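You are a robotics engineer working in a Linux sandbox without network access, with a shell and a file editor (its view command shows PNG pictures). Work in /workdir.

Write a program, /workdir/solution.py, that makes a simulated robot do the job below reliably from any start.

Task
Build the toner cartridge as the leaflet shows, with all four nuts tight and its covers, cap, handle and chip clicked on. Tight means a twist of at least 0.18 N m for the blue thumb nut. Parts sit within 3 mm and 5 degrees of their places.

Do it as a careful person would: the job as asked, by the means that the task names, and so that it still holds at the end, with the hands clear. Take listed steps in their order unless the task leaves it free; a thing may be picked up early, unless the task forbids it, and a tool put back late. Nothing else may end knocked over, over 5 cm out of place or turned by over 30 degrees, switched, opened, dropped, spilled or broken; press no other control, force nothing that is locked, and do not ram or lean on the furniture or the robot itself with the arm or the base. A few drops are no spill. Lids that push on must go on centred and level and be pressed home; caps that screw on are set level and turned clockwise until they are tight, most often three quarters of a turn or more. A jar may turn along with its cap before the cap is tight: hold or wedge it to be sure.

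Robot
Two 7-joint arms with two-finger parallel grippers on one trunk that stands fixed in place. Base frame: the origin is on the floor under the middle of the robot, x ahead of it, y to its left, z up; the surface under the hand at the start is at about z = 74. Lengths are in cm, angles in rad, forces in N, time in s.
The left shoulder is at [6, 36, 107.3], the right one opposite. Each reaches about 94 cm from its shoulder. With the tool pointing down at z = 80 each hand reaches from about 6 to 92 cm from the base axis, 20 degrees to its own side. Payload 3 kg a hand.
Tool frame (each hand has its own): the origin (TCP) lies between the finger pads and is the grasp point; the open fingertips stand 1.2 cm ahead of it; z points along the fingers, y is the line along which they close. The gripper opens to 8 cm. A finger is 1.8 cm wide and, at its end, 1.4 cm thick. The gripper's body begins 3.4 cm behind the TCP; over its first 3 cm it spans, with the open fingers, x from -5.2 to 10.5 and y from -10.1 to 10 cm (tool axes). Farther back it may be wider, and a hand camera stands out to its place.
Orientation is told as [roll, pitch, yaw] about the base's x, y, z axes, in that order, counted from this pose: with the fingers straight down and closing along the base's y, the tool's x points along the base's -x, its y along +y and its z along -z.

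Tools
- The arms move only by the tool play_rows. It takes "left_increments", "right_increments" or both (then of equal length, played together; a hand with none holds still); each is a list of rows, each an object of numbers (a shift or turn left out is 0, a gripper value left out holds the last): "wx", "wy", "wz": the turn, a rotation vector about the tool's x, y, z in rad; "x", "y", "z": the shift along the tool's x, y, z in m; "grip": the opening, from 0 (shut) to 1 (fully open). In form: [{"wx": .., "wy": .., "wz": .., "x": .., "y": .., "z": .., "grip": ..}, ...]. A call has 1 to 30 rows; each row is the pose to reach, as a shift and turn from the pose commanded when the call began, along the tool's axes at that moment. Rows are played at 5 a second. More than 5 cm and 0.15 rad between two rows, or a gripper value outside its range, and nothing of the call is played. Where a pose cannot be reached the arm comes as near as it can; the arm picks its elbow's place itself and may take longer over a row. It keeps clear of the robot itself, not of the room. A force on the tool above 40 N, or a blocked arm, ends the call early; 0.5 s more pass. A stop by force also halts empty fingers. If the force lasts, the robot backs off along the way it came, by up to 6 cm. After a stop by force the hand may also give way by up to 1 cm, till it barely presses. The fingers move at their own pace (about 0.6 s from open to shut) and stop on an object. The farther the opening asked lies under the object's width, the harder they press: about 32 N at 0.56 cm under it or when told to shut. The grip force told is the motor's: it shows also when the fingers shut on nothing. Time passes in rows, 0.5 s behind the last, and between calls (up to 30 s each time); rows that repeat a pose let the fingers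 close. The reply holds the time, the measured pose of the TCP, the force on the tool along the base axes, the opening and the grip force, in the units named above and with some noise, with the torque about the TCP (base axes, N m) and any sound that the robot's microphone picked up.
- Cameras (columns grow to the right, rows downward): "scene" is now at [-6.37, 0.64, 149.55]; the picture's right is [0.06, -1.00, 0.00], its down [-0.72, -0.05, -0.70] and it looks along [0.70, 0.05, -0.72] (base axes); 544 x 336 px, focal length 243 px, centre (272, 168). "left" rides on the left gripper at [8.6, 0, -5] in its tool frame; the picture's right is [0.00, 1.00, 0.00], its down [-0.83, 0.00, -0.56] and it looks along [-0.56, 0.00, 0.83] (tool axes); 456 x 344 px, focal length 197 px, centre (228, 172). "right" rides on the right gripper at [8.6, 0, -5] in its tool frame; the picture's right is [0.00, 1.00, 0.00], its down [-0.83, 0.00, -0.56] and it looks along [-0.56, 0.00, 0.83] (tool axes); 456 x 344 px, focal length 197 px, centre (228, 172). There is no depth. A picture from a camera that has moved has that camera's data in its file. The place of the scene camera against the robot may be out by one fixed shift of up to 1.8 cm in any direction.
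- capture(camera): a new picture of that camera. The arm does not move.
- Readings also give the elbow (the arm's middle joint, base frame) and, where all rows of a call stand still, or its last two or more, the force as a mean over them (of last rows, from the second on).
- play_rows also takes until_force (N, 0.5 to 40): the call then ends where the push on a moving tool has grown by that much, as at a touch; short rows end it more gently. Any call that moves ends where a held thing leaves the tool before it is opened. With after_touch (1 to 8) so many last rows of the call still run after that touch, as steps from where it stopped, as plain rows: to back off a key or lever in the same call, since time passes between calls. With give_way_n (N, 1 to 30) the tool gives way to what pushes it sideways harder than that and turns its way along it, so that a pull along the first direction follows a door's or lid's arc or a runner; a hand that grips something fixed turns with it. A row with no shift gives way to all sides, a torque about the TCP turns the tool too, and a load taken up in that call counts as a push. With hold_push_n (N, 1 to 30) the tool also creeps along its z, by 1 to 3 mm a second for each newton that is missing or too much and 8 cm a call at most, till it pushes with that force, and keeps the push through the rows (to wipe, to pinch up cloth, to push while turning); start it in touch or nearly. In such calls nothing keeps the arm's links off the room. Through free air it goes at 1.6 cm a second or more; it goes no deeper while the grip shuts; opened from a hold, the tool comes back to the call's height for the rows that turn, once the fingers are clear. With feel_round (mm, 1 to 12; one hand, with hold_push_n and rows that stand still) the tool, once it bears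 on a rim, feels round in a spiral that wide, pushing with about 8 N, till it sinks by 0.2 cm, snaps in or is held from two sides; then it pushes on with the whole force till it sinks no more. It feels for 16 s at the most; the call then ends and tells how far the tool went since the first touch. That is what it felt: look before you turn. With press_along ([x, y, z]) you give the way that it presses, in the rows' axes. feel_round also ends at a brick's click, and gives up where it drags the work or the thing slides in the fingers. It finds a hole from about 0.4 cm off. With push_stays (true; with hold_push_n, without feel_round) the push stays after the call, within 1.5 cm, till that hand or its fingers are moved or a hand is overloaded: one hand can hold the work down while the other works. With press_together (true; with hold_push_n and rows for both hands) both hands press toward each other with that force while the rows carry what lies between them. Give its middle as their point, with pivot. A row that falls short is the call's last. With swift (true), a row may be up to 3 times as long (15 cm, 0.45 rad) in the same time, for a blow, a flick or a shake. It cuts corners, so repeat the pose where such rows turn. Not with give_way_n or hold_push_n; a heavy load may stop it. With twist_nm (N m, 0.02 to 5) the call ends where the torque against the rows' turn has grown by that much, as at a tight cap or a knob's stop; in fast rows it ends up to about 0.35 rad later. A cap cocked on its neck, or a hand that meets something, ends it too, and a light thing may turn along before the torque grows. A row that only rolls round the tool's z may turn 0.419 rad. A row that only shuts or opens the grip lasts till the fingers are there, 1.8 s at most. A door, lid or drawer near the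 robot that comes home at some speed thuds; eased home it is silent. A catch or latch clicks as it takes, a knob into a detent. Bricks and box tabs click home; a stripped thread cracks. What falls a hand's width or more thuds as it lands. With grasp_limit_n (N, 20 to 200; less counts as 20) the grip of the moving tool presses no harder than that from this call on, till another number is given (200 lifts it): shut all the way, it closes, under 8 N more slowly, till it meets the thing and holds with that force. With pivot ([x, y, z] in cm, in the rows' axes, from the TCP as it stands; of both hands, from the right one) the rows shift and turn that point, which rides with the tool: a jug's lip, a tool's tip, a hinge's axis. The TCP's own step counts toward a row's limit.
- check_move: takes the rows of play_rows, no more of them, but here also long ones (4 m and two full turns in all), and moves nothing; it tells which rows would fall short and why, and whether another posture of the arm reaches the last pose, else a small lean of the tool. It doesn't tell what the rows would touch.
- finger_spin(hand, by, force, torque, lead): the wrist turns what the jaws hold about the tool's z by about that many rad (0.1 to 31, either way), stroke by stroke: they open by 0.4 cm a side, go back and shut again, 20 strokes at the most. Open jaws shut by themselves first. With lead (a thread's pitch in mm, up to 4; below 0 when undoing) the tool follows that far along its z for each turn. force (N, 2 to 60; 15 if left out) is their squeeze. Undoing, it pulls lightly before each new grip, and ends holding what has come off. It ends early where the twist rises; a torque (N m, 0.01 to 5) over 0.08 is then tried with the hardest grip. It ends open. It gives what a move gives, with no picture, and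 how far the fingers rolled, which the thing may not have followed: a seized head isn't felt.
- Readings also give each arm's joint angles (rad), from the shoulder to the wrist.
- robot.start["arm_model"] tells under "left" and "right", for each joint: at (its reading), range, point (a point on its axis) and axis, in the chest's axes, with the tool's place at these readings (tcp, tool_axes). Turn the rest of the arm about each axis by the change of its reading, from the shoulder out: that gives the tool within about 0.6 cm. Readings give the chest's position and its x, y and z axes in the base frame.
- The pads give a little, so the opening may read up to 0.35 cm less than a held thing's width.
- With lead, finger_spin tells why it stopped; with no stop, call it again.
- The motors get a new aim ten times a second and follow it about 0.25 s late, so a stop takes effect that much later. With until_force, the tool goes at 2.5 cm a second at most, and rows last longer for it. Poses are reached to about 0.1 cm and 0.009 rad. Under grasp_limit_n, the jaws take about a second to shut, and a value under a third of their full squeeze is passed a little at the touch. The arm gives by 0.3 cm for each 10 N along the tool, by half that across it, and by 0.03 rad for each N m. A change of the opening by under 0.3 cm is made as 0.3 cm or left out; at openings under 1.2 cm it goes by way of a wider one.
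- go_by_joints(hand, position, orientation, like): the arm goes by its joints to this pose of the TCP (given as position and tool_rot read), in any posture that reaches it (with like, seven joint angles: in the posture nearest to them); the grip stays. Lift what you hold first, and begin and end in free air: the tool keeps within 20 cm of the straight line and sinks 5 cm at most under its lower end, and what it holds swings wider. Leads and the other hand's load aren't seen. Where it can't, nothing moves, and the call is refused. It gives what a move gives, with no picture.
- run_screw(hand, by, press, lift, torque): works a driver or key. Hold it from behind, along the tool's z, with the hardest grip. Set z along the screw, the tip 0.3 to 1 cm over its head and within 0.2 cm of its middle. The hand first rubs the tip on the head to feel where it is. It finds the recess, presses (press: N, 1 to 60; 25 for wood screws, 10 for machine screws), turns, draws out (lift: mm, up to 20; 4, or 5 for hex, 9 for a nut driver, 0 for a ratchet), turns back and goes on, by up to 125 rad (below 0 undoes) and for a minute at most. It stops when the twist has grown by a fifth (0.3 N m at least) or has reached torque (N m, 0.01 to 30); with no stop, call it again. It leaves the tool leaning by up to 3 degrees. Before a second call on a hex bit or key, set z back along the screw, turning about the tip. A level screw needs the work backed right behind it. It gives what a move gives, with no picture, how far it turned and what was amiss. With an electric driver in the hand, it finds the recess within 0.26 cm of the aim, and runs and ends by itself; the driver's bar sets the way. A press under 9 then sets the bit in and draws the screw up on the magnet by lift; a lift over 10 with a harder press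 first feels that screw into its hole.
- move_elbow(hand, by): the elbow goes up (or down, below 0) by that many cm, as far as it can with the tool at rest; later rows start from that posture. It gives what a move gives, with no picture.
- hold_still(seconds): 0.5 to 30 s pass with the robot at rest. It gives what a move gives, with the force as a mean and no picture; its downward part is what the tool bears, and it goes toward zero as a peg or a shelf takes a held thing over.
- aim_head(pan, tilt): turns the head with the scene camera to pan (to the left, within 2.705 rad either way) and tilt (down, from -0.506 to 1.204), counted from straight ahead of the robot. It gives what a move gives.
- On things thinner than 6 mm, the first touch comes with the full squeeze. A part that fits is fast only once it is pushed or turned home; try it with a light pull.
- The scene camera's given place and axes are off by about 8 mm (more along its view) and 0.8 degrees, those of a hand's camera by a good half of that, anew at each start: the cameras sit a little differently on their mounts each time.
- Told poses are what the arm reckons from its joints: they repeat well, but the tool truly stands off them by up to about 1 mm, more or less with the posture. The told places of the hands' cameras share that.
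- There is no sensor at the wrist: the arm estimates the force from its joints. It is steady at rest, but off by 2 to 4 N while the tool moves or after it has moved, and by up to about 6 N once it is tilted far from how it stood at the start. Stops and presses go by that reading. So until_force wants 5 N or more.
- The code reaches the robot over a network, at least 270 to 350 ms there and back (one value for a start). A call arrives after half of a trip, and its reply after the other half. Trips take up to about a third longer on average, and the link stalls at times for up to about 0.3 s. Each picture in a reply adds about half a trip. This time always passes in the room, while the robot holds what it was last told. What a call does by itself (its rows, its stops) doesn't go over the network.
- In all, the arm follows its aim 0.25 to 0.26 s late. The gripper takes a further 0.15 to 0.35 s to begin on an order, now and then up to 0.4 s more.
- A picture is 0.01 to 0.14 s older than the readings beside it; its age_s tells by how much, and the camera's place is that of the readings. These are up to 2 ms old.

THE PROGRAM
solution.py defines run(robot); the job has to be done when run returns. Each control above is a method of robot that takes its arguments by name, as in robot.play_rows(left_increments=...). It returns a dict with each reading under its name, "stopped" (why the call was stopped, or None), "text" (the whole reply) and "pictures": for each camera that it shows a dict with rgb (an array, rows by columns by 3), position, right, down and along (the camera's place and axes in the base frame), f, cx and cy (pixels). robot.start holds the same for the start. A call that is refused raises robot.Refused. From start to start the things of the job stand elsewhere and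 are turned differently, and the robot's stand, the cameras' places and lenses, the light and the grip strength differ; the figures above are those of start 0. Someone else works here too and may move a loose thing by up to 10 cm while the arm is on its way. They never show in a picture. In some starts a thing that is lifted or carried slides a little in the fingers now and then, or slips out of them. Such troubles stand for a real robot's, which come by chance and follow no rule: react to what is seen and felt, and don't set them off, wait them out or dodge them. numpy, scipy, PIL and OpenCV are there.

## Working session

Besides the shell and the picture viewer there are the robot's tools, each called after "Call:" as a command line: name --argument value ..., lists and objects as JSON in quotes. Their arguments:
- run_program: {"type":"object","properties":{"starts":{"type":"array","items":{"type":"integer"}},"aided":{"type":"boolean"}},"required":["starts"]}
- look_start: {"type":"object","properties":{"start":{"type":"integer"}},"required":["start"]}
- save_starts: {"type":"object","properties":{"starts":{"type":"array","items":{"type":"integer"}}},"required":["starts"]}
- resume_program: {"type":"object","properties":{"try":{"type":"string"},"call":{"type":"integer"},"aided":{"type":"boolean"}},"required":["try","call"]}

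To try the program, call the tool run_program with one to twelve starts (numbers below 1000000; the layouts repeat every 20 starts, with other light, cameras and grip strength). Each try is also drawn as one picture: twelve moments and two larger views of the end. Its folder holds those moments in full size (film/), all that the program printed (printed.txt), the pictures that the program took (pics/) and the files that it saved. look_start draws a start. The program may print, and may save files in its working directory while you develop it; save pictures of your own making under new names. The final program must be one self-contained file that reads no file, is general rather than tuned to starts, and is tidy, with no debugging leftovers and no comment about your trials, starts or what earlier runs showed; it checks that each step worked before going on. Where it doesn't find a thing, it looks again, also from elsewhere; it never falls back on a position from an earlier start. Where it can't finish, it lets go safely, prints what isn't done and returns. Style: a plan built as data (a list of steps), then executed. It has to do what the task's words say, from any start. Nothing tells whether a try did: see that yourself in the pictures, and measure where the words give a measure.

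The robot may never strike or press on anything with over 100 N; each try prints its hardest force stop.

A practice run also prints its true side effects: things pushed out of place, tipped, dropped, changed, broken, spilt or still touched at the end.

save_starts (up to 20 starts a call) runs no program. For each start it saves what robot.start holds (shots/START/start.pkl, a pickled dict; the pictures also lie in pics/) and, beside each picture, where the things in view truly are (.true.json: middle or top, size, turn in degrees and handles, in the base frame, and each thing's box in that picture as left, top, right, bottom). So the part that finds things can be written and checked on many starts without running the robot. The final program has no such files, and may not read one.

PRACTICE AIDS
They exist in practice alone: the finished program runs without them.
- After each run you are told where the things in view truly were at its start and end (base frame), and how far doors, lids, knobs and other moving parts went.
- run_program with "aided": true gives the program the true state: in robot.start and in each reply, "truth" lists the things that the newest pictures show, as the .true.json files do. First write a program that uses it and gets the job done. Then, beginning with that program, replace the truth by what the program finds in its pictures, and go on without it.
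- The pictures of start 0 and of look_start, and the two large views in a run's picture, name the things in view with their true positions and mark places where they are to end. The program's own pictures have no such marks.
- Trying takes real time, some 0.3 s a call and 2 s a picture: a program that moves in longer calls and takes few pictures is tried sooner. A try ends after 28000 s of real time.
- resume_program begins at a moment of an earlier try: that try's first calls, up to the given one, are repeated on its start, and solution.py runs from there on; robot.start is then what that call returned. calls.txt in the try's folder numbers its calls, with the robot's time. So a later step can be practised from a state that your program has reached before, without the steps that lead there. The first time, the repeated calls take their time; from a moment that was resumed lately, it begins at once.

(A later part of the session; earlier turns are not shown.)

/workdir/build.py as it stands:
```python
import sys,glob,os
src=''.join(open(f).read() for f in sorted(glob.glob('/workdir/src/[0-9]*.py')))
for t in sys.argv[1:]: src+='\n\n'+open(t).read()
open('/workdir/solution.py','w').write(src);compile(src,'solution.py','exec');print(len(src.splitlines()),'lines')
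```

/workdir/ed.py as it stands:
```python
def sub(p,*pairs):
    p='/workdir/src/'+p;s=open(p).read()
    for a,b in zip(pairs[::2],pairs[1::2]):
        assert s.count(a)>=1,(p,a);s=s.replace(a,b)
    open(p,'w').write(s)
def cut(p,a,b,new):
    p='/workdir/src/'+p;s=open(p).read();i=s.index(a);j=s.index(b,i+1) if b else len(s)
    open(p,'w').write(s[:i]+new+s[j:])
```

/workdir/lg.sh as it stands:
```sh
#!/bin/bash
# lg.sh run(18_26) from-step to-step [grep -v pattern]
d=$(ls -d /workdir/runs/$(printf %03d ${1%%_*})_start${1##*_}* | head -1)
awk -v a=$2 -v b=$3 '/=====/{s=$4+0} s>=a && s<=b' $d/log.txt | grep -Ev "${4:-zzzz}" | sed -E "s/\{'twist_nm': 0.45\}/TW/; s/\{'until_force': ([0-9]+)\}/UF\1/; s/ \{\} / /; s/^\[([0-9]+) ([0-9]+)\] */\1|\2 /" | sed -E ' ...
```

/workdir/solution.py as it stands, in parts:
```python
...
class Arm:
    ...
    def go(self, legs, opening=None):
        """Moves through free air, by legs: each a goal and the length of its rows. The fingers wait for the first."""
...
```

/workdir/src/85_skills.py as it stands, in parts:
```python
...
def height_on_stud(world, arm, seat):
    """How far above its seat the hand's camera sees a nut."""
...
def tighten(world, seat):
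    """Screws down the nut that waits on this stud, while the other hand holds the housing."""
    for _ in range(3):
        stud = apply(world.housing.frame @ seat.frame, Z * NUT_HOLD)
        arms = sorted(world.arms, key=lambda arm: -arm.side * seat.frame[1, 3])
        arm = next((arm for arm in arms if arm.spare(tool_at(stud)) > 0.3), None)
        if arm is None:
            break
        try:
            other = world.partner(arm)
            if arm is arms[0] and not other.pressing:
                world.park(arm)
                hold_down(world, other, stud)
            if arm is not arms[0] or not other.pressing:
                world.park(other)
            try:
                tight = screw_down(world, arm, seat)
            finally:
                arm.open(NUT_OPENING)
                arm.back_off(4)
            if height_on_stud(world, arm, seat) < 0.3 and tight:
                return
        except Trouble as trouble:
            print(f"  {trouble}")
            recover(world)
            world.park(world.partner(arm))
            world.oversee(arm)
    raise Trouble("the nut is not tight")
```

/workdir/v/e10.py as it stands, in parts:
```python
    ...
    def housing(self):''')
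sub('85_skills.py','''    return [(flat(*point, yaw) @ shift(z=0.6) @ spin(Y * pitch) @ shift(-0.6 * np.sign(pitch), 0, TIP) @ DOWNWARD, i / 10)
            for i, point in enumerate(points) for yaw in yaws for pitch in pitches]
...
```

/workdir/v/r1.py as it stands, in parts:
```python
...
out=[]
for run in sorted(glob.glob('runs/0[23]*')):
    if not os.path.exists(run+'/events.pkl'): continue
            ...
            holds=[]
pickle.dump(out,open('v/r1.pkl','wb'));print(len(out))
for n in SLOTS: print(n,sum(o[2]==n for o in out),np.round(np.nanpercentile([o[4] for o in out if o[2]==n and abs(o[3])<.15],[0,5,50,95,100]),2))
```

```bash
cd /workdir && W=170 ./lg.sh 32_63 9 10 "  \. [lr] (UF|at)" | head -90
```

```text
169|315 ===== 9 click on the hopper lid (wall 518 cpu 58)
169|315 route right seat=True c1.22 w6.4 lean[0,.0] tool[67.06,-15.16,77.58] to[65.91,4.88,77.26] 
173|324 refind #64 lid True 0.79/1.11 d[-.07,-.04,-.01][0,.0,-.001] at[66.99,-15.35,76.25] err[-.01,-.05,-.05] 
173|324 examine True [20.27,1.73,1.58] 
173|324 route right seat=True c1.22 w6.4 lean[0,.0] tool[66.99,-15.2,77.57] to[65.91,4.88,77.26] 
177|331 . r UF8 at [66.97,-15.25,77.56] F [-.7,1.3,.9] M [-.12,.07,.13] op 8.0 0.1   
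178|333 take op 6.37 f 43.3 
179|337 . r at [65.74,4.89,82.79] F [-1.3,.8,-1.5] M [-.09,-.29,.01] op 4.32 0.0 STOP r16 the held thing left the tool  
179|337 go TROUBLE the lid slipped out of the fingers
179|337 travel TROUBLE the lid slipped out of the fingers
179|337 put_on TROUBLE the lid slipped out of the fingers
183|341 refind #65 housing True 0.60/0.59 d[.05,-.04,-.03][.001,.001,0] at[70.45,4.78,76.88] err[.04,-.02,-.02] cpu3.5
183|341 refind #66 lid True 0.60/0.85 d[1.96,-.62,3.1][.005,0,.063] at[65.01,2.93,78.93] err[-.09,-.47,.03] 
183|341 examine True [2.07,.98,.06] cpu4.2
183|341 route right seat=True c1.10 w6.4 lean[0,.0] tool[65.16,2.94,80.26] to[65.96,4.84,77.24] 
187|350 refind #67 housing True 0.81/0.68 d[-.05,0,-.01][-.001,.002,-.001] at[70.41,4.79,76.88] err[0,-.01,-.02] 
187|350 refind #68 lid True 0.83/0.97 d[-.36,-.01,-.02][.008,-.033,-.009] at[64.98,3.32,78.91] slant0.03 err[-.12,-.08,.01] 
187|350 examine True [1.73,1.38,.07] 
187|350 route right seat=True c1.21 w6.4 lean[.03,0] tool[65.12,3.37,80.24] to[65.92,4.85,77.24] 
189|356 . r UF8 at [65.11,3.36,80.27] F [-.2,-.3,-1.5] M [.08,-.02,.19] op 7.98 0.0   
190|358 take op 6.37 f 42.9 
192|359 hold #69 lid  0.76/0.95 d[.01,.09,-.01][-.003,-.007,0] at[65.85,4.83,81.21] slant0.01 err[-.05,.03,-.09] 
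192|359 track #70 housing True 0.75/0.54 d[.05,0,-.04][0,-.003,.002] at[70.44,4.79,76.84] err[.03,-.01,-.06] 
195|364 hold #71 lid  0.75/0.80 d[0,.03,0][.002,-.001,.001] at[65.79,4.89,78.7] err[-.01,-.01,-.1] 
195|364 track #72 housing True 0.81/0.51 d[.01,-.02,.04][0,0,-.001] at[70.46,4.77,76.88] err[.05,-.03,-.02] 
198|369 . r UF7 at [65.91,4.82,79.48] F [-.4,-.8,-.5] M [.41,-.38,.08] op 6.37 42.8   
199|369 hold #73 lid  0.70/0.71 d[0,-.01,0][0,.0,0] at[65.88,4.82,78.1] slant0.01 err[-.02,.02,0] 
199|369 put_on True rel[0,.07,.16] cpu1.6
200|371 . r at [65.92,4.84,79.45] F [-2.2,-1.4,2.7] M [.38,-.38,.11] op 6.37 42.6   
201|372 . r at [65.96,4.86,79.45] F [-5.5,-3.2,9.6] M [.52,-.34,.24] op 6.37 42.8   
202|373 . r at [65.98,4.86,79.41] F [-1.5,-.5,8.2] M [.12,-.24,.19] op 6.37 42.6   
203|375 . r at [65.99,4.87,79.41] F [-5.8,-2.6,16.1] M [.3,-.32,.16] op 6.37 43.0   
204|376 . r at [66.02,4.9,79.4] F [-7.5,-4.7,20.4] M [.34,-.17,.16] op 6.37 43.4   
205|377 . r at [66.0,4.9,79.31] F [-9.7,-5.5,22.9] M [.22,-.2,.16] op 6.37 43.2  snap 
206|378 . r at [66.03,4.92,79.31] F [-10.9,-6.9,28.2] M [.23,-.13,.13] op 6.37 42.9   
207|380 . r at [66.04,4.92,79.31] F [-.1,.1,-2.4] M [.42,-.23,.12] op 6.37 42.6   
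207|380 push True 
213|387 refind #74 housing True 0.81/0.80 d[.18,.07,.03][.002,.004,-.001] at[70.64,4.83,76.91] err[.03,-.07,.01] 
213|387 refind #75 lid True 0.82/0.81 d[-.11,.18,0][-.001,-.001,-.005] at[66.01,4.94,77.94] err[.01,.04,-.06] 
213|387 examine True [.05,.05,.01] 
213|387 ===== 10 put on the metering bar (wall 662 cpu 68)
213|387 route right seat=True c2.98 w1.4 lean[0,.0] tool[67.02,-31.58,76.92] to[69.09,4.85,77.81] 
218|399 refind #76 metering True 0.83/1.23 d[-.02,-.04,.02][.002,-.001,.002] at[67.0,-30.61,75.78] err[0,-.01,-.02] 
218|399 examine True [35.58,2.08,1.58] 
218|399 route right seat=True c2.82 w1.4 lean[0,.0] tool[67.0,-31.62,76.95] to[69.09,4.85,77.81] 
220|405 . r UF8 at [67.01,-31.68,76.94] F [-.3,-.5,-2.0] M [.32,-.14,.18] op 2.76 0.0   
221|406 take op 1.3 f 43.5 
222|408 . r at [68.05,-14.87,82.47] F [.3,.3,-1.8] M [-.02,.01,.22] op 0.0 33.5 STOP r9 the held thing left the tool  
222|408 go TROUBLE the metering slipped out of the fingers
222|408 travel TROUBLE the metering slipped out of the fingers
222|408 put_on TROUBLE the metering slipped out of the fingers
222|408 route right seat=True c2.69 w1.4 lean[.01,0] tool[68.05,-14.87,76.47] to[69.09,4.85,77.81] 
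226|413 refind #77 metering True 0.93/1.30 d[2.14,-2.75,.7][-.03,-.023,.154] at[68.34,-17.49,75.98] slant0.04 err[.04,.01,-.02] 
226|413 examine True [22.4,2.12,1.01] 
226|413 route right seat=True c2.82 w1.4 lean[.04,0] tool[67.79,-18.29,77.19] to[69.09,4.85,77.81] 
230|418 refind #78 metering True 0.73/1.09 d[.01,-.01,.01][.037,.02,0] at[68.35,-17.52,76.03] err[.05,-.02,.03] 
230|418 examine True [22.42,1.82,1.0] 
230|418 route right seat=True c2.73 w1.4 lean[0,.0] tool[67.8,-18.36,77.2] to[69.09,4.85,77.81] 
233|425 . r UF8 at [67.74,-18.4,77.16] F [-.7,1.1,-.8] M [.01,0,.21] op 2.78 0.0   
234|426 take op 1.3 f 43.4 
236|430 hold #79 metering  0.83/0.77 d[-.04,0,-.11][-.002,-.013,0] at[70.01,4.82,82.41] slant0.01 err[.01,.02,-.09] 
236|430 track #80 housing True 0.84/0.13 d[.02,.07,-.07][-.002,-.002,0] at[70.66,4.9,76.84] err[.05,0,-.06] 
238|433 hold #81 metering  0.85/0.81 d[.01,-.01,-.01][-.001,-.002,.001] at[70.06,4.89,79.99] slant0.01 err[-.04,-.01,-.11] 
238|433 track #82 housing True 0.81/0.20 d[.01,-.04,0][-.002,0,0] at[70.67,4.87,76.83] err[.06,-.03,-.07] 
241|438 . r UF7 at [69.23,4.86,79.42] F [3.1,-.5,1.1] M [.2,-.17,.07] op 1.3 42.9   
242|438 hold #83 metering  0.93/0.73 d[.05,0,.07][-.001,-.025,0] at[70.24,4.83,78.22] slant0.03 err[.04,-.07,.02] 
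242|438 put_on True rel[.06,.12,.45] 
248|446 refind #84 housing True 0.77/0.65 d[-.05,-.04,.06][.001,.001,-.001] at[70.62,4.83,76.89] err[.01,-.07,-.01] 
248|446 refind #85 metering True 0.93/1.06 d[.01,.09,.11][.002,.001,0] at[70.21,4.87,77.88] err[.01,-.03,-.02] 
248|446 examine True [.14,.05,0] 
```

```bash
cd /workdir && grep -il "crack" runs/*/log.txt; cat only.sh; ./only.sh "(2,3,4,5,6)"; grep -n "^_ONLY\|^_LIMIT" solution.py
```

```text
#!/bin/bash
# only.sh "<expr of x,y -> steps>" [extra debug file]
cd /workdir; sed "s/^_ONLY = None/_ONLY = lambda x,y: $1/" dbg.py > v/dbg_o.py; python3 build.py v/dbg_o.py $2
2431 lines
2307:_ONLY = lambda x,y: (2,3,4,5,6)
2308:_LIMIT = 1900
```

Call:
run_program --starts '[69,60,66,51,72,81,91,99]' --aided true

```text
start 69: the program ran to its end; ended at 277 s after 142 calls; force stops 0; side effects: none; picture: runs/033_start69/film.png
truly, at the start (base frame, cm): cartridge housing middle [75.8, 3.7, 76.9], turned -89.0 degrees; toner auger middle [69.2, 46.5, 76.6], turned -1.0 degrees; supply roller middle [69.1, 41.3, 76.6], turned -1.0 degrees; developer roller middle [69.0, 36.1, 76.6], turned -1.0 degrees; imaging drum middle [68.9, 30.7, 76.6], turned -1.0 degrees; charge roller middle [68.9, 25.5, 76.6], turned -1.0 degrees; metering bar middle [71.3, -34.6, 75.8], turned -1.0 degrees; bearing bar middle [63.2, -40.1, 75.9], turned -91.0 degrees; bearing bar middle [79.2, -40.4, 75.9], turned -91.0 degrees; hopper lid middle [71.6, -19.4, 76.3], turned -1.0 degrees; drum guard middle [71.5, -27.3, 76.5], turned -1.0 degrees; blue thumb nut middle [62.4, 12.7, 75.3], turned -90.0 degrees; blue thumb nut middle [62.4, 0.7, 75.3], turned -90.0 degrees; blue thumb nut middle [62.4, 6.7, 75.3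], turned -90.0 degrees; blue thumb nut middle [62.4, -5.3, 75.3], turned -90.0 degrees; filler cap middle [56.4, -9.4, 75.3], turned -115.0 degrees
truly, at the end (base frame, cm): cartridge housing middle [74.8, 3.8, 76.9], turned -89.0 degrees; toner auger middle [70.4, 3.7, 75.9], turned -89.0 degrees; supply roller middle [75.1, 3.8, 76.0], turned 91.0 degrees; developer roller middle [77.0, 3.9, 76.4], turned 91.0 degrees; imaging drum middle [79.4, 3.8, 76.2], turned 91.0 degrees; charge roller middle [81.3, 3.9, 76.8], turned 91.0 degrees; metering bar middle [71.3, -34.6, 75.8], turned -1.0 degrees; bearing bar middle [63.2, -40.1, 75.9], turned -91.0 degrees; bearing bar middle [79.2, -40.4, 75.9], turned -91.0 degrees; hopper lid middle [71.6, -19.4, 76.3], turned -1.0 degrees; drum guard middle [71.5, -27.3, 76.5], turned -1.0 degrees; blue thumb nut middle [62.4, 12.7, 75.3], turned -90.0 degrees; blue thumb nut middle [62.4, 0.7, 75.3], turned -90.0 degrees; blue thumb nut middle [62.4, 6.7, 75.3], turned -90.0 degrees; blue thumb nut middle [62.4, -5.3, 75.3], turned -90.0 degrees; filler cap middle [56.4, -9.4, 75.3], turned -115.0 degrees
END 267.7 []

start 60: the program ran to its end; ended at 250 s after 134 calls; force stops 0; side effects: none; picture: runs/033_start60/film.png
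truly, at the start (base frame, cm): cartridge housing middle [71.5, 7.8, 76.9], turned -88.0 degrees; toner auger middle [64.0, 51.3, 76.6], turned 4.0 degrees; supply roller middle [64.4, 46.1, 76.6], turned 4.0 degrees; developer roller middle [64.7, 40.9, 76.6], turned 4.0 degrees; imaging drum middle [65.1, 35.5, 76.6], turned 4.0 degrees; charge roller middle [65.5, 30.3, 76.6], turned 4.0 degrees; metering bar middle [64.0, -29.9, 75.8], turned 4.0 degrees; bearing bar middle [56.4, -36.1, 75.9], turned -86.0 degrees; bearing bar middle [72.4, -34.9, 75.9], turned -86.0 degrees; hopper lid middle [62.9, -14.7, 76.3], turned 4.0 degrees; drum guard middle [63.5, -22.6, 76.5], turned 4.0 degrees; blue thumb nut middle [57.2, 17.9, 75.3], turned -91.0 degrees; blue thumb nut middle [58.7, 6.3, 75.3], turned 8.0 degrees; blue thumb nut middle [57.1, 11.9, 75.3], turned -91.0 degrees; blue thumb nut middle [51.8, 0.2, 75.3], turned 23.0 degrees; filler cap middle [52.0, 5.7, 75.3], turned -149.0 degrees
truly, at the end (base frame, cm): cartridge housing middle [71.5, 7.8, 76.9], turned -88.0 degrees; toner auger middle [67.0, 7.6, 75.9], turned -87.0 degrees; supply roller middle [71.8, 7.8, 76.0], turned 93.0 degrees; developer roller middle [73.7, 7.9, 76.4], turned 93.0 degrees; imaging drum middle [76.0, 7.9, 76.2], turned 93.0 degrees; charge roller middle [78.0, 8.1, 76.8], turned 92.0 degrees; metering bar middle [64.0, -29.9, 75.8], turned 4.0 degrees; bearing bar middle [56.4, -36.1, 75.9], turned -86.0 degrees; bearing bar middle [72.4, -34.9, 75.9], turned -86.0 degrees; hopper lid middle [62.9, -14.7, 76.3], turned 4.0 degrees; drum guard middle [63.5, -22.6, 76.5], turned 4.0 degrees; blue thumb nut middle [57.2, 17.9, 75.3], turned -91.0 degrees; blue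 thumb nut middle [58.7, 6.3, 75.3], turned 8.0 degrees; blue thumb nut middle [57.1, 11.9, 75.3], turned -91.0 degrees; blue thumb nut middle [51.8, 0.2, 75.3], turned 23.0 degrees; filler cap middle [52.0, 5.7, 75.3], turned -149.0 degrees
END 240.8 []

start 66: the program ran to its end; ended at 268 s after 143 calls; force stops 0; side effects: none; picture: runs/033_start66/film.png
truly, at the start (base frame, cm): cartridge housing middle [73.6, 3.8, 76.9], turned -85.0 degrees; toner auger middle [64.9, 45.1, 76.6], turned 0.0 degrees; supply roller middle [64.9, 39.9, 76.6], turned 0.0 degrees; developer roller middle [64.9, 34.7, 76.6], turned 0.0 degrees; imaging drum middle [64.9, 29.3, 76.6], turned 0.0 degrees; charge roller middle [64.9, 24.1, 76.6], turned 0.0 degrees; metering bar middle [64.9, -32.5, 75.8], turned 0.0 degrees; bearing bar middle [56.9, -38.1, 75.9], turned -90.0 degrees; bearing bar middle [72.9, -38.1, 75.9], turned -90.0 degrees; hopper lid middle [64.9, -17.2, 76.3], turned 0.0 degrees; drum guard middle [64.9, -25.1, 76.5], turned 0.0 degrees; blue thumb nut middle [55.5, 11.6, 75.3], turned -162.0 degrees; blue thumb nut middle [60.8, 1.0, 75.0], turned -96.0 degrees; blue thumb nut middle [57.4, 6.7, 75.3], turned -90.0 degrees; blue thumb nut middle [53.8, -11.0, 75.0], turned 64.0 degrees; filler cap middle [50.1, -4.4, 75.3], turned -179.0 degrees
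truly, at the end (base frame, cm): cartridge housing middle [71.5, 3.8, 76.9], turned -85.0 degrees; toner auger middle [67.1, 3.5, 75.9], turned -85.0 degrees; supply roller middle [71.8, 3.9, 76.0], turned -85.0 degrees; developer roller middle [73.8, 4.1, 76.4], turned 95.0 degrees; imaging drum middle [76.1, 4.3, 76.2], turned 95.0 degrees; charge roller middle [78.1, 4.5, 76.8], turned 95.0 degrees; metering bar middle [64.9, -32.5, 75.8], turned 0.0 degrees; bearing bar middle [56.9, -38.1, 75.9], turned -90.0 degrees; bearing bar middle [72.9, -38.1, 75.9], turned -90.0 degrees; hopper lid middle [64.9, -17.2, 76.3], turned 0.0 degrees; drum guard middle [64.9, -25.1, 76.5], turned 0.0 degrees; blue thumb nut middle [55.5, 11.6, 75.3], turned -162.0 degrees; blue thumb nut middle [60.8, 1.0, 75.0], turned -96.0 degrees; blue thumb nut middle [57.4, 6.7, 75.3], turned -90.0 degrees; blue thumb nut middle [53.8, -11.0, 75.0], turned 64.0 degrees; filler cap middle [50.1, -4.4, 75.3], turned -179.0 degrees
END 259.7 []

start 51: the program ran to its end; ended at 260 s after 142 calls; force stops 0; side effects: none; picture: runs/033_start51/film.png
truly, at the start (base frame, cm): cartridge housing middle [74.7, 13.7, 76.9], turned -88.0 degrees; toner auger middle [63.5, 55.7, 76.6], turned 2.0 degrees; supply roller middle [63.7, 50.5, 76.6], turned 2.0 degrees; developer roller middle [63.9, 45.3, 76.6], turned 2.0 degrees; imaging drum middle [64.1, 39.9, 76.6], turned 2.0 degrees; charge roller middle [64.3, 34.7, 76.6], turned 2.0 degrees; metering bar middle [64.9, -22.5, 75.8], turned 0.0 degrees; bearing bar middle [56.9, -28.1, 75.9], turned -90.0 degrees; bearing bar middle [72.9, -28.1, 75.9], turned -90.0 degrees; hopper lid middle [64.9,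 -7.2, 76.3], turned 0.0 degrees; drum guard middle [64.9, -15.1, 76.5], turned 0.0 degrees; blue thumb nut middle [56.2, 25.1, 75.3], turned 30.0 degrees; blue thumb nut middle [57.4, 10.7, 75.3], turned -90.0 degrees; blue thumb nut middle [57.4, 16.7, 75.3], turned -90.0 degrees; blue thumb nut middle [57.4, 4.7, 75.3], turned -90.0 degrees; filler cap middle [56.5, -1.0, 75.1], turned 84.0 degrees
truly, at the end (base frame, cm): cartridge housing middle [71.5, 13.7, 76.9], turned -89.0 degrees; toner auger middle [67.0, 13.6, 75.9], turned -88.0 degrees; supply roller middle [71.8, 13.6, 76.0], turned -89.0 degrees; developer roller middle [73.7, 13.8, 76.4], turned 91.0 degrees; imaging drum middle [76.0, 13.8, 76.2], turned 91.0 degrees; charge roller middle [78.0, 13.9, 76.8], turned 91.0 degrees; metering bar middle [64.9, -22.5, 75.8], turned 0.0 degrees; bearing bar middle [56.9, -28.1, 75.9], turned -90.0 degrees; bearing bar middle [72.9, -28.1, 75.9], turned -90.0 degrees; hopper lid middle [64.9, -7.2, 76.3], turned 0.0 degrees; drum guard middle [64.9, -15.1, 76.5], turned 0.0 degrees; blue thumb nut middle [56.2, 25.1, 75.3], turned 30.0 degrees; blue thumb nut middle [57.4, 10.7, 75.3], turned -90.0 degrees; blue thumb nut middle [57.4, 16.7, 75.3], turned -90.0 degrees; blue thumb nut middle [57.4, 4.7, 75.3], turned -90.0 degrees; filler cap middle [56.5, -1.0, 75.1], turned 84.0 degrees
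END 253.8 []

start 72: the program ran to its end; ended at 311 s after 159 calls; force stops 0; side effects: none; picture: runs/033_start72/film.png
truly, at the start (base frame, cm): cartridge housing middle [74.7, 6.0, 76.9], turned -91.0 degrees; toner auger middle [62.8, 46.2, 76.6], turned 1.0 degrees; supply roller middle [63.0, 41.0, 76.6], turned 1.0 degrees; developer roller middle [63.1, 35.8, 76.6], turned 1.0 degrees; imaging drum middle [63.2, 30.4, 76.6], turned 1.0 degrees; charge roller middle [63.3, 25.2, 76.6], turned 1.0 degrees; metering bar middle [63.1, -35.1, 75.8], turned -2.0 degrees; bearing bar middle [54.9, -40.4, 75.9], turned -92.0 degrees; bearing bar middle [70.9, -41.0, 75.9], turned -92.0 degrees; hopper lid middle [63.6, -19.9, 76.3], turned -2.0 degrees; drum guard middle [63.3, -27.7, 76.5], turned -2.0 degrees; blue thumb nut middle [59.7, 3.4, 75.3], turned -162.0 degrees; blue thumb nut middle [48.1, 11.5, 74.8], turned 157.0 degrees; blue thumb nut middle [56.9, 18.7, 75.0], turned 105.0 degrees; blue thumb nut middle [57.4, -5.3, 75.3], turned -90.0 degrees; filler cap middle [48.0, -7.7, 75.1], turned -9.0 degrees
truly, at the end (base frame, cm): cartridge housing middle [71.3, 6.0, 76.9], turned -91.0 degrees; toner auger middle [66.9, 6.0, 75.9], turned 90.0 degrees; supply roller middle [71.7, 5.9, 76.0], turned 89.0 degrees; developer roller middle [73.6, 6.0, 76.4], turned 89.0 degrees; imaging drum middle [76.0, 6.0, 76.2], turned 89.0 degrees; charge roller middle [77.9, 6.0, 76.8], turned 89.0 degrees; metering bar middle [63.1, -35.1, 75.8], turned -2.0 degrees; bearing bar middle [54.9, -40.4, 75.9], turned -92.0 degrees; bearing bar middle [70.9, -41.0, 75.9], turned -92.0 degrees; hopper lid middle [63.6,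 -19.9, 76.3], turned -2.0 degrees; drum guard middle [63.3, -27.7, 76.5], turned -2.0 degrees; blue thumb nut middle [59.7, 3.4, 75.3], turned -162.0 degrees; blue thumb nut middle [48.1, 11.5, 74.8], turned 157.0 degrees; blue thumb nut middle [56.9, 18.7, 75.0], turned 105.0 degrees; blue thumb nut middle [57.4, -5.3, 75.3], turned -90.0 degrees; filler cap middle [48.0, -7.7, 75.1], turned -9.0 degrees
  the auger slipped out of the fingers
END 302.2 []

start 81: the program ran to its end; ended at 279 s after 149 calls; force stops 0; side effects: none; picture: runs/033_start81/film.png
truly, at the start (base frame, cm): cartridge housing middle [75.8, -8.6, 76.9], turned -93.0 degrees; toner auger middle [71.1, 35.6, 76.6], turned -1.0 degrees; supply roller middle [71.1, 30.4, 76.6], turned -1.0 degrees; developer roller middle [71.0, 25.2, 76.6], turned -1.0 degrees; imaging drum middle [71.0, 19.8, 76.6], turned -1.0 degrees; charge roller middle [70.9, 14.6, 76.6], turned -1.0 degrees; metering bar middle [68.4, -45.1, 75.8], turned 2.0 degrees; bearing bar middle [60.6, -51.0, 75.9], turned -88.0 degrees; bearing bar middle [76.6, -50.4, 75.9], turned -88.0 degrees; hopper lid middle [67.8, -29.9, 76.3], turned 2.0 degrees; drum guard middle [79.0, -37.6, 76.2], turned -4.0 degrees; blue thumb nut middle [53.0, 5.2, 75.0], turned 109.0 degrees; blue thumb nut middle [62.4, -9.3, 75.3], turned -90.0 degrees; blue thumb nut middle [62.4, -3.3, 75.3], turned -90.0 degrees; blue thumb nut middle [60.8, -15.1, 75.3], turned 26.0 degrees; filler cap middle [57.1, -2.5, 75.3], turned -96.0 degrees
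truly, at the end (base frame, cm): cartridge housing middle [74.5, -8.7, 76.9], turned -93.0 degrees; toner auger middle [70.1, -8.4, 75.9], turned 87.0 degrees; supply roller middle [74.8, -8.7, 76.0], turned -93.0 degrees; developer roller middle [76.8, -8.9, 76.4], turned 87.0 degrees; imaging drum middle [79.1, -8.9, 76.2], turned 87.0 degrees; charge roller middle [81.1, -9.0, 76.8], turned 87.0 degrees; metering bar middle [68.4, -45.1, 75.8], turned 2.0 degrees; bearing bar middle [60.6, -51.0, 75.9], turned -88.0 degrees; bearing bar middle [76.6, -50.4, 75.9], turned -88.0 degrees; hopper lid middle [67.8, -29.9, 76.3], turned 2.0 degrees; drum guard middle [79.0, -37.6, 76.2], turned -4.0 degrees; blue thumb nut middle [53.0, 5.2, 75.0], turned 109.0 degrees; blue thumb nut middle [62.4, -9.3, 75.3], turned -90.0 degrees; blue thumb nut middle [62.4, -3.3, 75.3], turned -90.0 degrees; blue thumb nut middle [60.8, -15.1, 75.3], turned 26.0 degrees; filler cap middle [57.1, -2.5, 75.3], turned -96.0 degrees
END 270.1 []

start 91: the program ran to its end; ended at 271 s after 138 calls; force stops 0; side effects: none; picture: runs/033_start91/film.png
truly, at the start (base frame, cm): cartridge housing middle [74.7, 13.7, 76.9], turned -88.0 degrees; toner auger middle [63.5, 55.7, 76.6], turned 2.0 degrees; supply roller middle [63.7, 50.5, 76.6], turned 2.0 degrees; developer roller middle [63.9, 45.3, 76.6], turned 2.0 degrees; imaging drum middle [64.1, 39.9, 76.6], turned 2.0 degrees; charge roller middle [64.3, 34.7, 76.6], turned 2.0 degrees; metering bar middle [64.9, -22.5, 75.8], turned 0.0 degrees; bearing bar middle [56.9, -28.1, 75.9], turned -90.0 degrees; bearing bar middle [72.9, -28.1, 75.9], turned -90.0 degrees; hopper lid middle [64.9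, -7.2, 76.3], turned 0.0 degrees; drum guard middle [64.9, -15.1, 76.5], turned 0.0 degrees; blue thumb nut middle [56.2, 25.1, 75.3], turned 30.0 degrees; blue thumb nut middle [57.4, 10.7, 75.3], turned -90.0 degrees; blue thumb nut middle [57.4, 16.7, 75.3], turned -90.0 degrees; blue thumb nut middle [57.4, 4.7, 75.3], turned -90.0 degrees; filler cap middle [56.5, -1.0, 75.1], turned 84.0 degrees
truly, at the end (base frame, cm): cartridge housing middle [71.2, 13.6, 76.9], turned -88.0 degrees; toner auger middle [66.8, 13.5, 75.9], turned -88.0 degrees; supply roller middle [71.6, 13.7, 76.0], turned -89.0 degrees; developer roller middle [73.5, 13.7, 76.4], turned 92.0 degrees; imaging drum middle [75.8, 13.8, 76.2], turned 92.0 degrees; charge roller middle [77.8, 13.8, 76.8], turned 91.0 degrees; metering bar middle [64.9, -22.5, 75.8], turned 0.0 degrees; bearing bar middle [56.9, -28.1, 75.9], turned -90.0 degrees; bearing bar middle [72.9, -28.1, 75.9], turned -90.0 degrees; hopper lid middle [64.9, -7.2, 76.3], turned 0.0 degrees; drum guard middle [64.9, -15.1, 76.5], turned 0.0 degrees; blue thumb nut middle [56.2, 25.1, 75.3], turned 30.0 degrees; blue thumb nut middle [57.4, 10.7, 75.3], turned -90.0 degrees; blue thumb nut middle [57.4, 16.7, 75.3], turned -90.0 degrees; blue thumb nut middle [57.4, 4.7, 75.3], turned -90.0 degrees; filler cap middle [56.5, -1.0, 75.1], turned 84.0 degrees
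END 261.1 []

start 99: the program ran to its end; ended at 243 s after 126 calls; force stops 0; side effects: none; picture: runs/033_start99/film.png
truly, at the start (base frame, cm): cartridge housing middle [71.8, 0.6, 76.9], turned -92.0 degrees; toner auger middle [66.6, 46.4, 76.6], turned -1.0 degrees; supply roller middle [66.5, 41.2, 76.6], turned -1.0 degrees; developer roller middle [66.4, 36.0, 76.6], turned -1.0 degrees; imaging drum middle [66.4, 30.6, 76.6], turned -1.0 degrees; charge roller middle [66.3, 25.4, 76.6], turned -1.0 degrees; metering bar middle [66.0, -34.8, 75.8], turned -3.0 degrees; bearing bar middle [57.7, -40.0, 75.9], turned -93.0 degrees; bearing bar middle [73.6, -40.9, 75.9], turned -93.0 degrees; hopper lid middle [66.8, -19.6, 76.3], turned -3.0 degrees; drum guard middle [66.4, -27.5, 76.5], turned -3.0 degrees; blue thumb nut middle [57.4, 12.7, 75.3], turned -90.0 degrees; blue thumb nut middle [56.3, -4.0, 75.3], turned -171.0 degrees; blue thumb nut middle [57.4, 6.7, 75.3], turned -90.0 degrees; blue thumb nut middle [53.1, -9.9, 75.3], turned 77.0 degrees; filler cap middle [48.2, -8.9, 75.1], turned 144.0 degrees
truly, at the end (base frame, cm): cartridge housing middle [71.8, 0.6, 76.9], turned -92.0 degrees; toner auger middle [67.3, 0.8, 75.9], turned -92.0 degrees; supply roller middle [72.1, 0.6, 76.0], turned 88.0 degrees; developer roller middle [74.0, 0.5, 76.4], turned 88.0 degrees; imaging drum middle [76.4, 0.4, 76.2], turned 87.0 degrees; charge roller middle [78.4, 0.3, 76.8], turned 88.0 degrees; metering bar middle [66.0, -34.8, 75.8], turned -3.0 degrees; bearing bar middle [57.7, -40.0, 75.9], turned -93.0 degrees; bearing bar middle [73.6, -40.9, 75.9], turned -93.0 degrees; hopper lid middle [66.8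, -19.6, 76.3], turned -3.0 degrees; drum guard middle [66.4, -27.5, 76.5], turned -3.0 degrees; blue thumb nut middle [57.4, 12.7, 75.3], turned -90.0 degrees; blue thumb nut middle [56.3, -4.0, 75.3], turned -171.0 degrees; blue thumb nut middle [57.4, 6.7, 75.3], turned -90.0 degrees; blue thumb nut middle [53.1, -9.9, 75.3], turned 77.0 degrees; filler cap middle [48.2, -8.9, 75.1], turned 144.0 degrees
END 232.7 []
```

```bash
cd /workdir; grep -c ease_in runs/033*/log.txt; grep -h "TROUBLE" runs/033*/log.txt; export OMP_NUM_THREADS=1 OPENBLAS_NUM_THREADS=1; sed "s#runs/0\[23\]\*#runs/033*#" v/r1.py > v/r1b.py; sed -i "s#v/r1.pkl#v/r1b.pkl#" v/r1b.py; python3 v/r1b.py | grep -v "ax -4"; W=160 ./lg.sh 33_72 2 2 | head -60
```

```text
runs/033_start51/log.txt:0
runs/033_start60/log.txt:0
runs/033_start66/log.txt:0
runs/033_start69/log.txt:0
runs/033_start72/log.txt:0
runs/033_start81/log.txt:0
runs/033_start91/log.txt:0
runs/033_start99/log.txt:0
[33 93]   go TROUBLE the auger slipped out of the fingers
[33 93]  travel TROUBLE the auger slipped out of the fingers
[33 93] put_on TROUBLE the auger slipped out of the fingers
43
auger 11 [-0.19 -0.16 -0.01  0.02  0.03]
supply 8 [-0.09 -0.08 -0.    0.07  0.1 ]
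developer 8 [-0.14 -0.13 -0.03  0.06  0.09]
drum 8 [-0.09 -0.09 -0.02  0.09  0.1 ]
charge 8 [-0.12 -0.1  -0.03  0.    0.01]
23|76 ===== 2 lay in the auger (wall 156 cpu 35)
23|76 route left seat=True c1.64 w2.1 lean[0,.0] tool[66.87,46.37,77.33] to[66.89,6.05,78.05] 
27|82 refind #3 auger True 0.67/0.73 d[.34,-.05,0][0,-.001,-.003] at[62.8,46.2,76.57] err[0,.0,-.03] 
27|82 examine True [40.35,.78,1.54] 
27|82 route left seat=True c1.65 w2.1 lean[0,.0] tool[67.2,46.31,77.37] to[66.89,6.05,78.05] 
31|90 . l UF8 at [67.18,46.27,77.41] F [.5,.4,1.2] M [-.05,.11,.13] op 3.51 0.1   
32|91 take op 1.97 f 37.1 
33|93 . l at [67.15,40.43,83.36] F [-1.5,-.1,-1.1] M [.13,-.19,.18] op 0.0 28.7 STOP r5 the held thing left the tool  
33|93 go TROUBLE the auger slipped out of the fingers
33|93 travel TROUBLE the auger slipped out of the fingers
33|93 put_on TROUBLE the auger slipped out of the fingers
33|93 route left seat=True c3.02 w2.1 lean[.22,.2] tool[67.15,40.52,76.37] to[66.89,6.05,78.05] 
37|97 refind #4 auger True 0.64/0.78 d[-1.94,-6.72,1.07][-.002,0,-.258] at[62.93,46.21,76.51] err[.03,.01,-.09] cpu1.8
37|97 examine True [40.35,.78,1.53] cpu1.9
37|97 route left seat=True c1.63 w2.1 lean[0,.0] tool[67.33,46.31,77.37] to[66.89,6.05,78.05] 
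41|104 refind #5 auger True 0.63/0.79 d[.02,.02,-.04][0,0,.0] at[62.92,46.19,76.56] err[.02,-.01,-.04] 
41|104 examine True [40.33,.78,1.53] 
41|104 route left seat=True c1.65 w2.1 lean[0,.0] tool[67.31,46.29,77.37] to[66.89,6.05,78.05] 
44|111 . l UF8 at [67.32,46.26,77.39] F [.2,0,1.3] M [-.05,.14,.2] op 3.44 0.0   
45|112 take op 1.97 f 36.6 
47|116 hold #6 auger  0.46/0.30 d[.02,-.01,0][0,-.001,.001] at[66.7,6.06,80.9] slant0.01 err[0,-.04,0] 
47|116 track #7 housing True 0.82/0.38 d[-.01,.01,0][0,.001,.002] at[71.33,6.01,76.88] err[.03,.01,-.02] 
50|121 hold #8 auger  0.45/0.36 d[.02,0,-.02][0,-.005,-.001] at[66.88,6.03,78.51] slant0.01 err[-.02,-.07,.01] 
50|121 track #9 housing True 0.88/0.40 d[-.01,-.04,.01][0,0,-.001] at[71.32,5.97,76.89] err[.02,-.03,-.01] 
52|124 . l UF7 at [66.95,10.42,78.98] F [-.1,-.5,-.8] M [.03,.12,.19] op 1.97 36.6   
53|124 hold #10 auger  0.51/0.30 d[-.01,0,.01][0,.002,0] at[66.89,6.01,78.15] err[-.01,-.09,.05] 
55|128 put_on True rel[0,-.05,2.17] 
61|136 refind #11 housing True 0.87/0.87 d[-.01,.02,0][.001,.001,0] at[71.3,5.99,76.89] err[0,-.01,-.01] 
61|136 refind #12 auger True 0.63/0.66 d[.59,-.01,.11][0,-.001,.001] at[66.85,5.43,75.95] err[-.05,-.67,.05] 
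61|136 examine True [.06,.11,0] cpu2.2
```

```bash
cd /workdir && python3 - <<'E'
from ed import *
sub('85_skills.py','height_on_stud(world, arm, seat) < 0.3 and tight','height_on_stud(world, arm, seat) < 0.4 and tight')
E
python3 build.py && awk 'length>120' solution.py; python3 -m pyflakes solution.py 2>/dev/null | head; grep -n "open(\|pickle\|truth" solution.py | grep -v "arm.open\|def open"; cp solution.py old/clean_v1.py
```

```text
2301 lines
```

Call:
run_program --starts '[1001,1008,1012,1018]'

```text
start 1001: the program ran to its end; ended at 1400 s after 610 calls; force stops 0; side effects: none; picture: runs/034_start1001/film.png
truly, at the start (base frame, cm): cartridge housing middle [75.8, -8.6, 76.9], turned -93.0 degrees; toner auger middle [71.1, 35.6, 76.6], turned -1.0 degrees; supply roller middle [71.1, 30.4, 76.6], turned -1.0 degrees; developer roller middle [71.0, 25.2, 76.6], turned -1.0 degrees; imaging drum middle [71.0, 19.8, 76.6], turned -1.0 degrees; charge roller middle [70.9, 14.6, 76.6], turned -1.0 degrees; metering bar middle [68.4, -45.1, 75.8], turned 2.0 degrees; bearing bar middle [60.6, -51.0, 75.9], turned -88.0 degrees; bearing bar middle [76.6, -50.4, 75.9], turned -88.0 degrees; hopper lid middle [67.8, -29.9, 76.3], turned 2.0 degrees; drum guard middle [79.0, -37.6, 76.2], turned -4.0 degrees; blue thumb nut middle [53.0, 5.2, 75.0], turned 109.0 degrees; blue thumb nut middle [62.4, -9.3, 75.3], turned -90.0 degrees; blue thumb nut middle [62.4, -3.3, 75.3], turned -90.0 degrees; blue thumb nut middle [60.8, -15.1, 75.3], turned 26.0 degrees; filler cap middle [57.1, -2.5, 75.3], turned -96.0 degrees
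truly, at the end (base frame, cm): cartridge housing middle [73.7, -9.1, 76.9], turned -93.0 degrees; supply roller middle [74.1, -9.1, 76.0], turned 87.0 degrees; developer roller middle [76.0, -9.2, 76.4], turned 87.0 degrees; imaging drum middle [78.3, -9.2, 76.2], turned 87.0 degrees; charge roller middle [80.2, -9.4, 76.8], turned 87.0 degrees; metering bar middle [73.3, -9.1, 77.9], turned -93.0 degrees; bearing bar middle [74.1, -22.4, 78.2], turned -93.0 degrees; bearing bar middle [75.5, 4.2, 78.2], turned -93.0 degrees; hopper lid middle [69.1, -8.9, 78.0], turned -93.0 degrees; drum guard middle [79.7, -9.4, 78.6], turned -93.0 degrees; blue thumb nut middle [72.8, 4.3, 79.3], turned -91.0 degrees; blue thumb nut middle [72.0, -15.2, 78.9], turned 103.0 degrees; blue thumb nut middle [72.6, -2.8, 78.9], turned -103.0 degrees; blue thumb nut middle [71.5, -22.3, 79.3], turned -11.0 degrees; filler cap middle [68.8, -17.7, 78.8], turned -92.0 degrees; carrying handle middle [69.2, -8.9, 79.4], turned -93.0 degrees
Done: find the parts.
Done: set the housing within reach.
Done: lay in the auger.
Done: lay in the supply roller.
Done: lay in the developer roller.
Done: lay in the charge roller.
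Done: lay in the drum.
Done: put on the left bearing bar.
Done: put on the right bearing bar.
Done: click on the hopper lid.
Done: put on the metering bar.
Done: put on nut 1.
Done: put on nut 2.
Done: put on nut 3.
Done: put on nut 4.
Done: tighten nut 1.
Done: tighten nut 2.
Done: tighten nut 3.
Done: tighten nut 4.
Done: click on the drum guard.
Done: click on the chip.
Done: click on the handle.
Done: click on the cap.

start 1008: the program ran to its end; ended at 1378 s after 621 calls; force stops 1, the hardest at 40 N; side effects: none; picture: runs/034_start1008/film.png
truly, at the start (base frame, cm): cartridge housing middle [78.3, 10.0, 76.9], turned -89.0 degrees; toner auger middle [69.9, 50.1, 76.6], turned 0.0 degrees; supply roller middle [69.9, 44.9, 76.6], turned 0.0 degrees; developer roller middle [69.9, 39.7, 76.6], turned 0.0 degrees; imaging drum middle [69.9, 34.3, 76.6], turned 0.0 degrees; charge roller middle [69.9, 29.1, 76.6], turned 0.0 degrees; metering bar middle [70.0, -30.2, 75.8], turned 3.0 degrees; bearing bar middle [62.3, -36.2, 75.9], turned -87.0 degrees; bearing bar middle [78.3, -35.4, 75.9], turned -87.0 degrees; hopper lid middle [69.2, -15.0, 76.3], turned 3.0 degrees; drum guard middle [69.6, -22.9, 76.5], turned 3.0 degrees; blue thumb nut middle [63.0, 6.5, 75.3], turned -106.0 degrees; blue thumb nut middle [60.7, 22.1, 75.3], turned 52.0 degrees; blue thumb nut middle [57.8, 8.5, 75.3], turned 73.0 degrees; blue thumb nut middle [56.8, -5.2, 75.3], turned 4.0 degrees; filler cap middle [61.4, -2.1, 75.3], turned 24.0 degrees
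truly, at the end (base frame, cm): cartridge housing middle [75.4, 10.0, 76.9], turned -88.0 degrees; developer roller middle [77.6, 10.0, 76.4], turned 92.0 degrees; imaging drum middle [80.0, 10.2, 76.2], turned 92.0 degrees; metering bar middle [75.0, 10.1, 77.9], turned -88.0 degrees; bearing bar middle [76.9, -3.2, 78.2], turned -89.0 degrees; bearing bar middle [76.2, 23.4, 78.2], turned -89.0 degrees; hopper lid middle [70.8, 9.9, 78.0], turned -88.0 degrees; drum guard middle [81.4, 10.2, 78.6], turned -88.0 degrees; blue thumb nut middle [74.2, 3.8, 78.9], turned 131.0 degrees; blue thumb nut middle [73.9, 16.2, 78.9], turned 9.0 degrees; blue thumb nut middle [73.5, 23.3, 79.3], turned 70.0 degrees; blue thumb nut middle [74.2, -3.3, 79.3], turned -37.0 degrees; filler cap middle [71.2, 1.1, 78.8], turned 23.0 degrees; carrying handle middle [71.0, 9.9, 79.4], turned 92.0 degrees; counter chip middle [67.2, 19.3, 76.3], turned 92.0 degrees; roller board middle [69.9, 39.7, 75.4], turned -90.0 degrees
Done: find the parts.
Done: set the housing within reach.
Done: lay in the auger.
Done: lay in the supply roller.
Done: lay in the developer roller.
Done: lay in the charge roller.
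Done: lay in the drum.
Done: put on the left bearing bar.
Done: put on the right bearing bar.
Done: click on the hopper lid.
Done: put on the metering bar.
Done: put on nut 1.
Done: put on nut 2.
Done: put on nut 3.
Done: put on nut 4.
Done: tighten nut 1.
Done: tighten nut 2.
Done: tighten nut 3.
Done: tighten nut 4.
Done: click on the drum guard.
Done: click on the chip.
Done: click on the handle.
Done: click on the cap.

start 1012: the program ran to its end; ended at 1272 s after 575 calls; force stops 0; side effects: none; picture: runs/034_start1012/film.png
truly, at the start (base frame, cm): cartridge housing middle [74.7, 6.0, 76.9], turned -91.0 degrees; toner auger middle [62.9, 46.2, 76.6], turned 1.0 degrees; supply roller middle [63.0, 41.0, 76.6], turned 1.0 degrees; developer roller middle [63.1, 35.8, 76.6], turned 1.0 degrees; imaging drum middle [63.2, 30.4, 76.6], turned 1.0 degrees; charge roller middle [63.3, 25.2, 76.6], turned 1.0 degrees; metering bar middle [63.0, -35.1, 75.8], turned -2.0 degrees; bearing bar middle [54.9, -40.4, 75.9], turned -92.0 degrees; bearing bar middle [70.8, -41.0, 75.9], turned -92.0 degrees; hopper lid middle [63.6, -19.9, 76.3], turned -2.0 degrees; drum guard middle [63.3, -27.8, 76.5], turned -2.0 degrees; blue thumb nut middle [59.7, 3.4, 75.3], turned -162.0 degrees; blue thumb nut middle [48.1, 11.5, 74.8], turned 157.0 degrees; blue thumb nut middle [56.9, 18.6, 75.0], turned 105.0 degrees; blue thumb nut middle [57.4, -5.3, 75.3], turned -90.0 degrees; filler cap middle [48.0, -7.7, 75.1], turned -9.0 degrees
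truly, at the end (base frame, cm): cartridge housing middle [71.5, 6.6, 76.9], turned -92.0 degrees; supply roller middle [71.8, 6.5, 76.0], turned 88.0 degrees; developer roller middle [73.7, 6.5, 76.4], turned 88.0 degrees; imaging drum middle [76.1, 6.5, 76.2], turned 88.0 degrees; charge roller middle [78.0, 6.4, 76.8], turned 88.0 degrees; metering bar middle [71.1, 6.6, 77.9], turned -93.0 degrees; bearing bar middle [72.0, -6.7, 78.2], turned -92.0 degrees; bearing bar middle [73.1, 19.9, 78.2], turned -93.0 degrees; hopper lid middle [66.9, 6.8, 78.0], turned -92.0 degrees; drum guard middle [77.5, 6.3, 78.6], turned -92.0 degrees; blue thumb nut middle [69.8, 0.4, 78.9], turned 24.0 degrees; blue thumb nut middle [70.5, 19.9, 79.3], turned -153.0 degrees; blue thumb nut middle [70.4, 12.8, 78.9], turned 150.0 degrees; filler cap middle [66.6, -2.0, 78.8], turned -1.0 degrees; carrying handle middle [67.0, 6.8, 79.4], turned -92.0 degrees; counter chip middle [63.9, 16.4, 76.3], turned 88.0 degrees
Done: find the parts.
Done: set the housing within reach.
Done: lay in the auger.
Done: lay in the supply roller.
Done: lay in the developer roller.
Done: lay in the charge roller.
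Done: lay in the drum.
Done: put on the left bearing bar.
Done: put on the right bearing bar.
Done: click on the hopper lid.
Done: put on the metering bar.
Done: put on nut 1.
Done: put on nut 2.
Done: put on nut 3.
Done: put on nut 4.
Done: tighten nut 1.
Done: tighten nut 2.
Done: tighten nut 3.
Done: tighten nut 4.
Done: click on the drum guard.
Done: click on the chip.
Done: click on the handle.
Done: click on the cap.

start 1018: the program ran to its end; ended at 1354 s after 613 calls; force stops 0; side effects: none; picture: runs/034_start1018/film.png
truly, at the start (base frame, cm): cartridge housing middle [74.8, 9.5, 76.9], turned -91.0 degrees; toner auger middle [64.9, 50.1, 76.6], turned 0.0 degrees; supply roller middle [64.9, 44.9, 76.6], turned 0.0 degrees; developer roller middle [64.9, 39.7, 76.6], turned 0.0 degrees; imaging drum middle [64.9, 34.3, 76.6], turned 0.0 degrees; charge roller middle [64.9, 29.1, 76.6], turned 0.0 degrees; metering bar middle [64.3, -30.0, 75.8], turned 1.0 degrees; bearing bar middle [56.4, -35.8, 75.9], turned -89.0 degrees; bearing bar middle [72.4, -35.4, 75.9], turned -89.0 degrees; hopper lid middle [63.9, -14.8, 76.3], turned 1.0 degrees; drum guard middle [64.1, -22.7, 76.5], turned 1.0 degrees; blue thumb nut middle [57.1, 17.5, 75.3], turned -91.0 degrees; blue thumb nut middle [55.9, 10.2, 75.3], turned -30.0 degrees; blue thumb nut middle [49.0, 1.6, 75.3], turned -48.0 degrees; blue thumb nut middle [54.3, 1.7, 75.3], turned 123.0 degrees; filler cap middle [51.6, -5.4, 75.3], turned 110.0 degrees
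truly, at the end (base frame, cm): cartridge housing middle [71.3, 9.9, 76.9], turned -92.0 degrees; developer roller middle [73.5, 9.9, 76.4], turned 88.0 degrees; imaging drum middle [75.8, 9.8, 76.2], turned 88.0 degrees; metering bar middle [70.9, 10.0, 77.9], turned -92.0 degrees; bearing bar middle [72.0, -3.4, 78.2], turned -91.0 degrees; bearing bar middle [72.7, 23.2, 78.2], turned -92.0 degrees; hopper lid middle [66.7, 10.0, 78.0], turned -92.0 degrees; drum guard middle [77.3, 9.7, 78.6], turned -92.0 degrees; blue thumb nut middle [70.1, 16.1, 78.9], turned -122.0 degrees; blue thumb nut middle [69.7, 3.8, 78.9], turned -129.0 degrees; blue thumb nut middle [70.1, 23.2, 79.3], turned -85.0 degrees; blue thumb nut middle [69.4, -3.3, 79.3], turned 79.0 degrees; filler cap middle [66.6, 1.2, 78.8], turned 101.0 degrees; carrying handle middle [66.8, 10.0, 79.4], turned -92.0 degrees; counter chip middle [63.5, 19.6, 76.4], turned 88.0 degrees; roller board middle [64.9, 39.7, 75.4], turned -90.0 degrees
Done: find the parts.
Done: set the housing within reach.
Done: lay in the auger.
Done: lay in the supply roller.
Done: lay in the developer roller.
Done: lay in the charge roller.
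Done: lay in the drum.
Done: put on the left bearing bar.
Done: put on the right bearing bar.
Done: click on the hopper lid.
Done: put on the metering bar.
Done: put on nut 1.
Done: put on nut 2.
Done: put on nut 3.
Done: put on nut 4.
Done: tighten nut 1.
Done: tighten nut 2.
Done: tighten nut 3.
Done: tighten nut 4.
Done: click on the drum guard.
Done: click on the chip.
Done: click on the handle.
Done: click on the cap.
```

```bash
cd /workdir; ls runs/034_start1008 runs/034_start1008/film; head -c 1500 runs/034_start1008/calls.txt; echo; grep -n -i "limit\|force on\|stop" runs/034_start1008/calls.txt | head
```

```text
runs/034_start1008:
calls.txt
film
film.png
pics
printed.txt
solution.py

runs/034_start1008/film:
00_0s.png
01_71s.png
02_111s.png
03_158s.png
04_228s.png
05_325s.png
06_495s.png
07_683s.png
08_897s.png
09_1060s.png
10_1239s.png
11_1378s.png
1 1.7 s play_rows
2 2.1 s capture
3 4.6 s play_rows
4 5.0 s capture
5 20.2 s play_rows
6 20.7 s capture
7 24.2 s play_rows
8 24.6 s capture
9 29.5 s play_rows
10 29.9 s capture
11 34.8 s play_rows
12 35.2 s capture
13 58.0 s play_rows
14 60.2 s play_rows
15 60.6 s capture
16 62.3 s play_rows
17 62.7 s capture
18 65.3 s play_rows
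19 67.3 s play_rows
20 68.8 s play_rows
21 71.1 s play_rows
22 73.1 s play_rows
23 74.8 s play_rows
24 79.1 s play_rows
25 79.4 s capture
26 81.4 s play_rows
27 81.8 s capture
28 84.7 s play_rows
29 86.0 s play_rows
30 87.3 s play_rows
31 89.2 s play_rows
32 90.8 s play_rows
33 95.4 s play_rows
34 95.8 s capture
35 98.4 s play_rows
36 98.8 s capture
37 100.6 s play_rows
38 102.0 s play_rows
39 102.5 s capture
40 105.0 s play_rows
41 106.8 s play_rows
42 108.6 s play_rows
43 109.0 s capture
44 110.9 s play_rows
45 111.3 s capture
46 116.7 s play_rows
47 117.1 s capture
48 119.2 s play_rows
49 119.5 s capture
50 122.3 s play_rows
51 123.7 s play_rows
52 125.8 s play_rows
53 127.3 s play_rows
54 131.8 s play_rows
55 132.2 s capture
56 134.7 s play_rows
57 136.0 s play_rows
58 136.4 s capture
59 138.3 s play_rows
60 138.7 s capture
61 140.4 s play_rows
62 142.4 s play_rows
63 144.2 s play_rows
64 146.2 s play_rows
65 146.6 s capture
66 148.3 s play_rows
67 148.7 s capture
68 155.1 s play_rows
69 155.6 s capture
70 158.2 s play_rows
71 158.7 s capture
72 161.3 s play_rows
73 162.6 s play_rows
74 164.7 s play_rows
75 166.2 s play_rows
76 170.9 s play_rows
7
```

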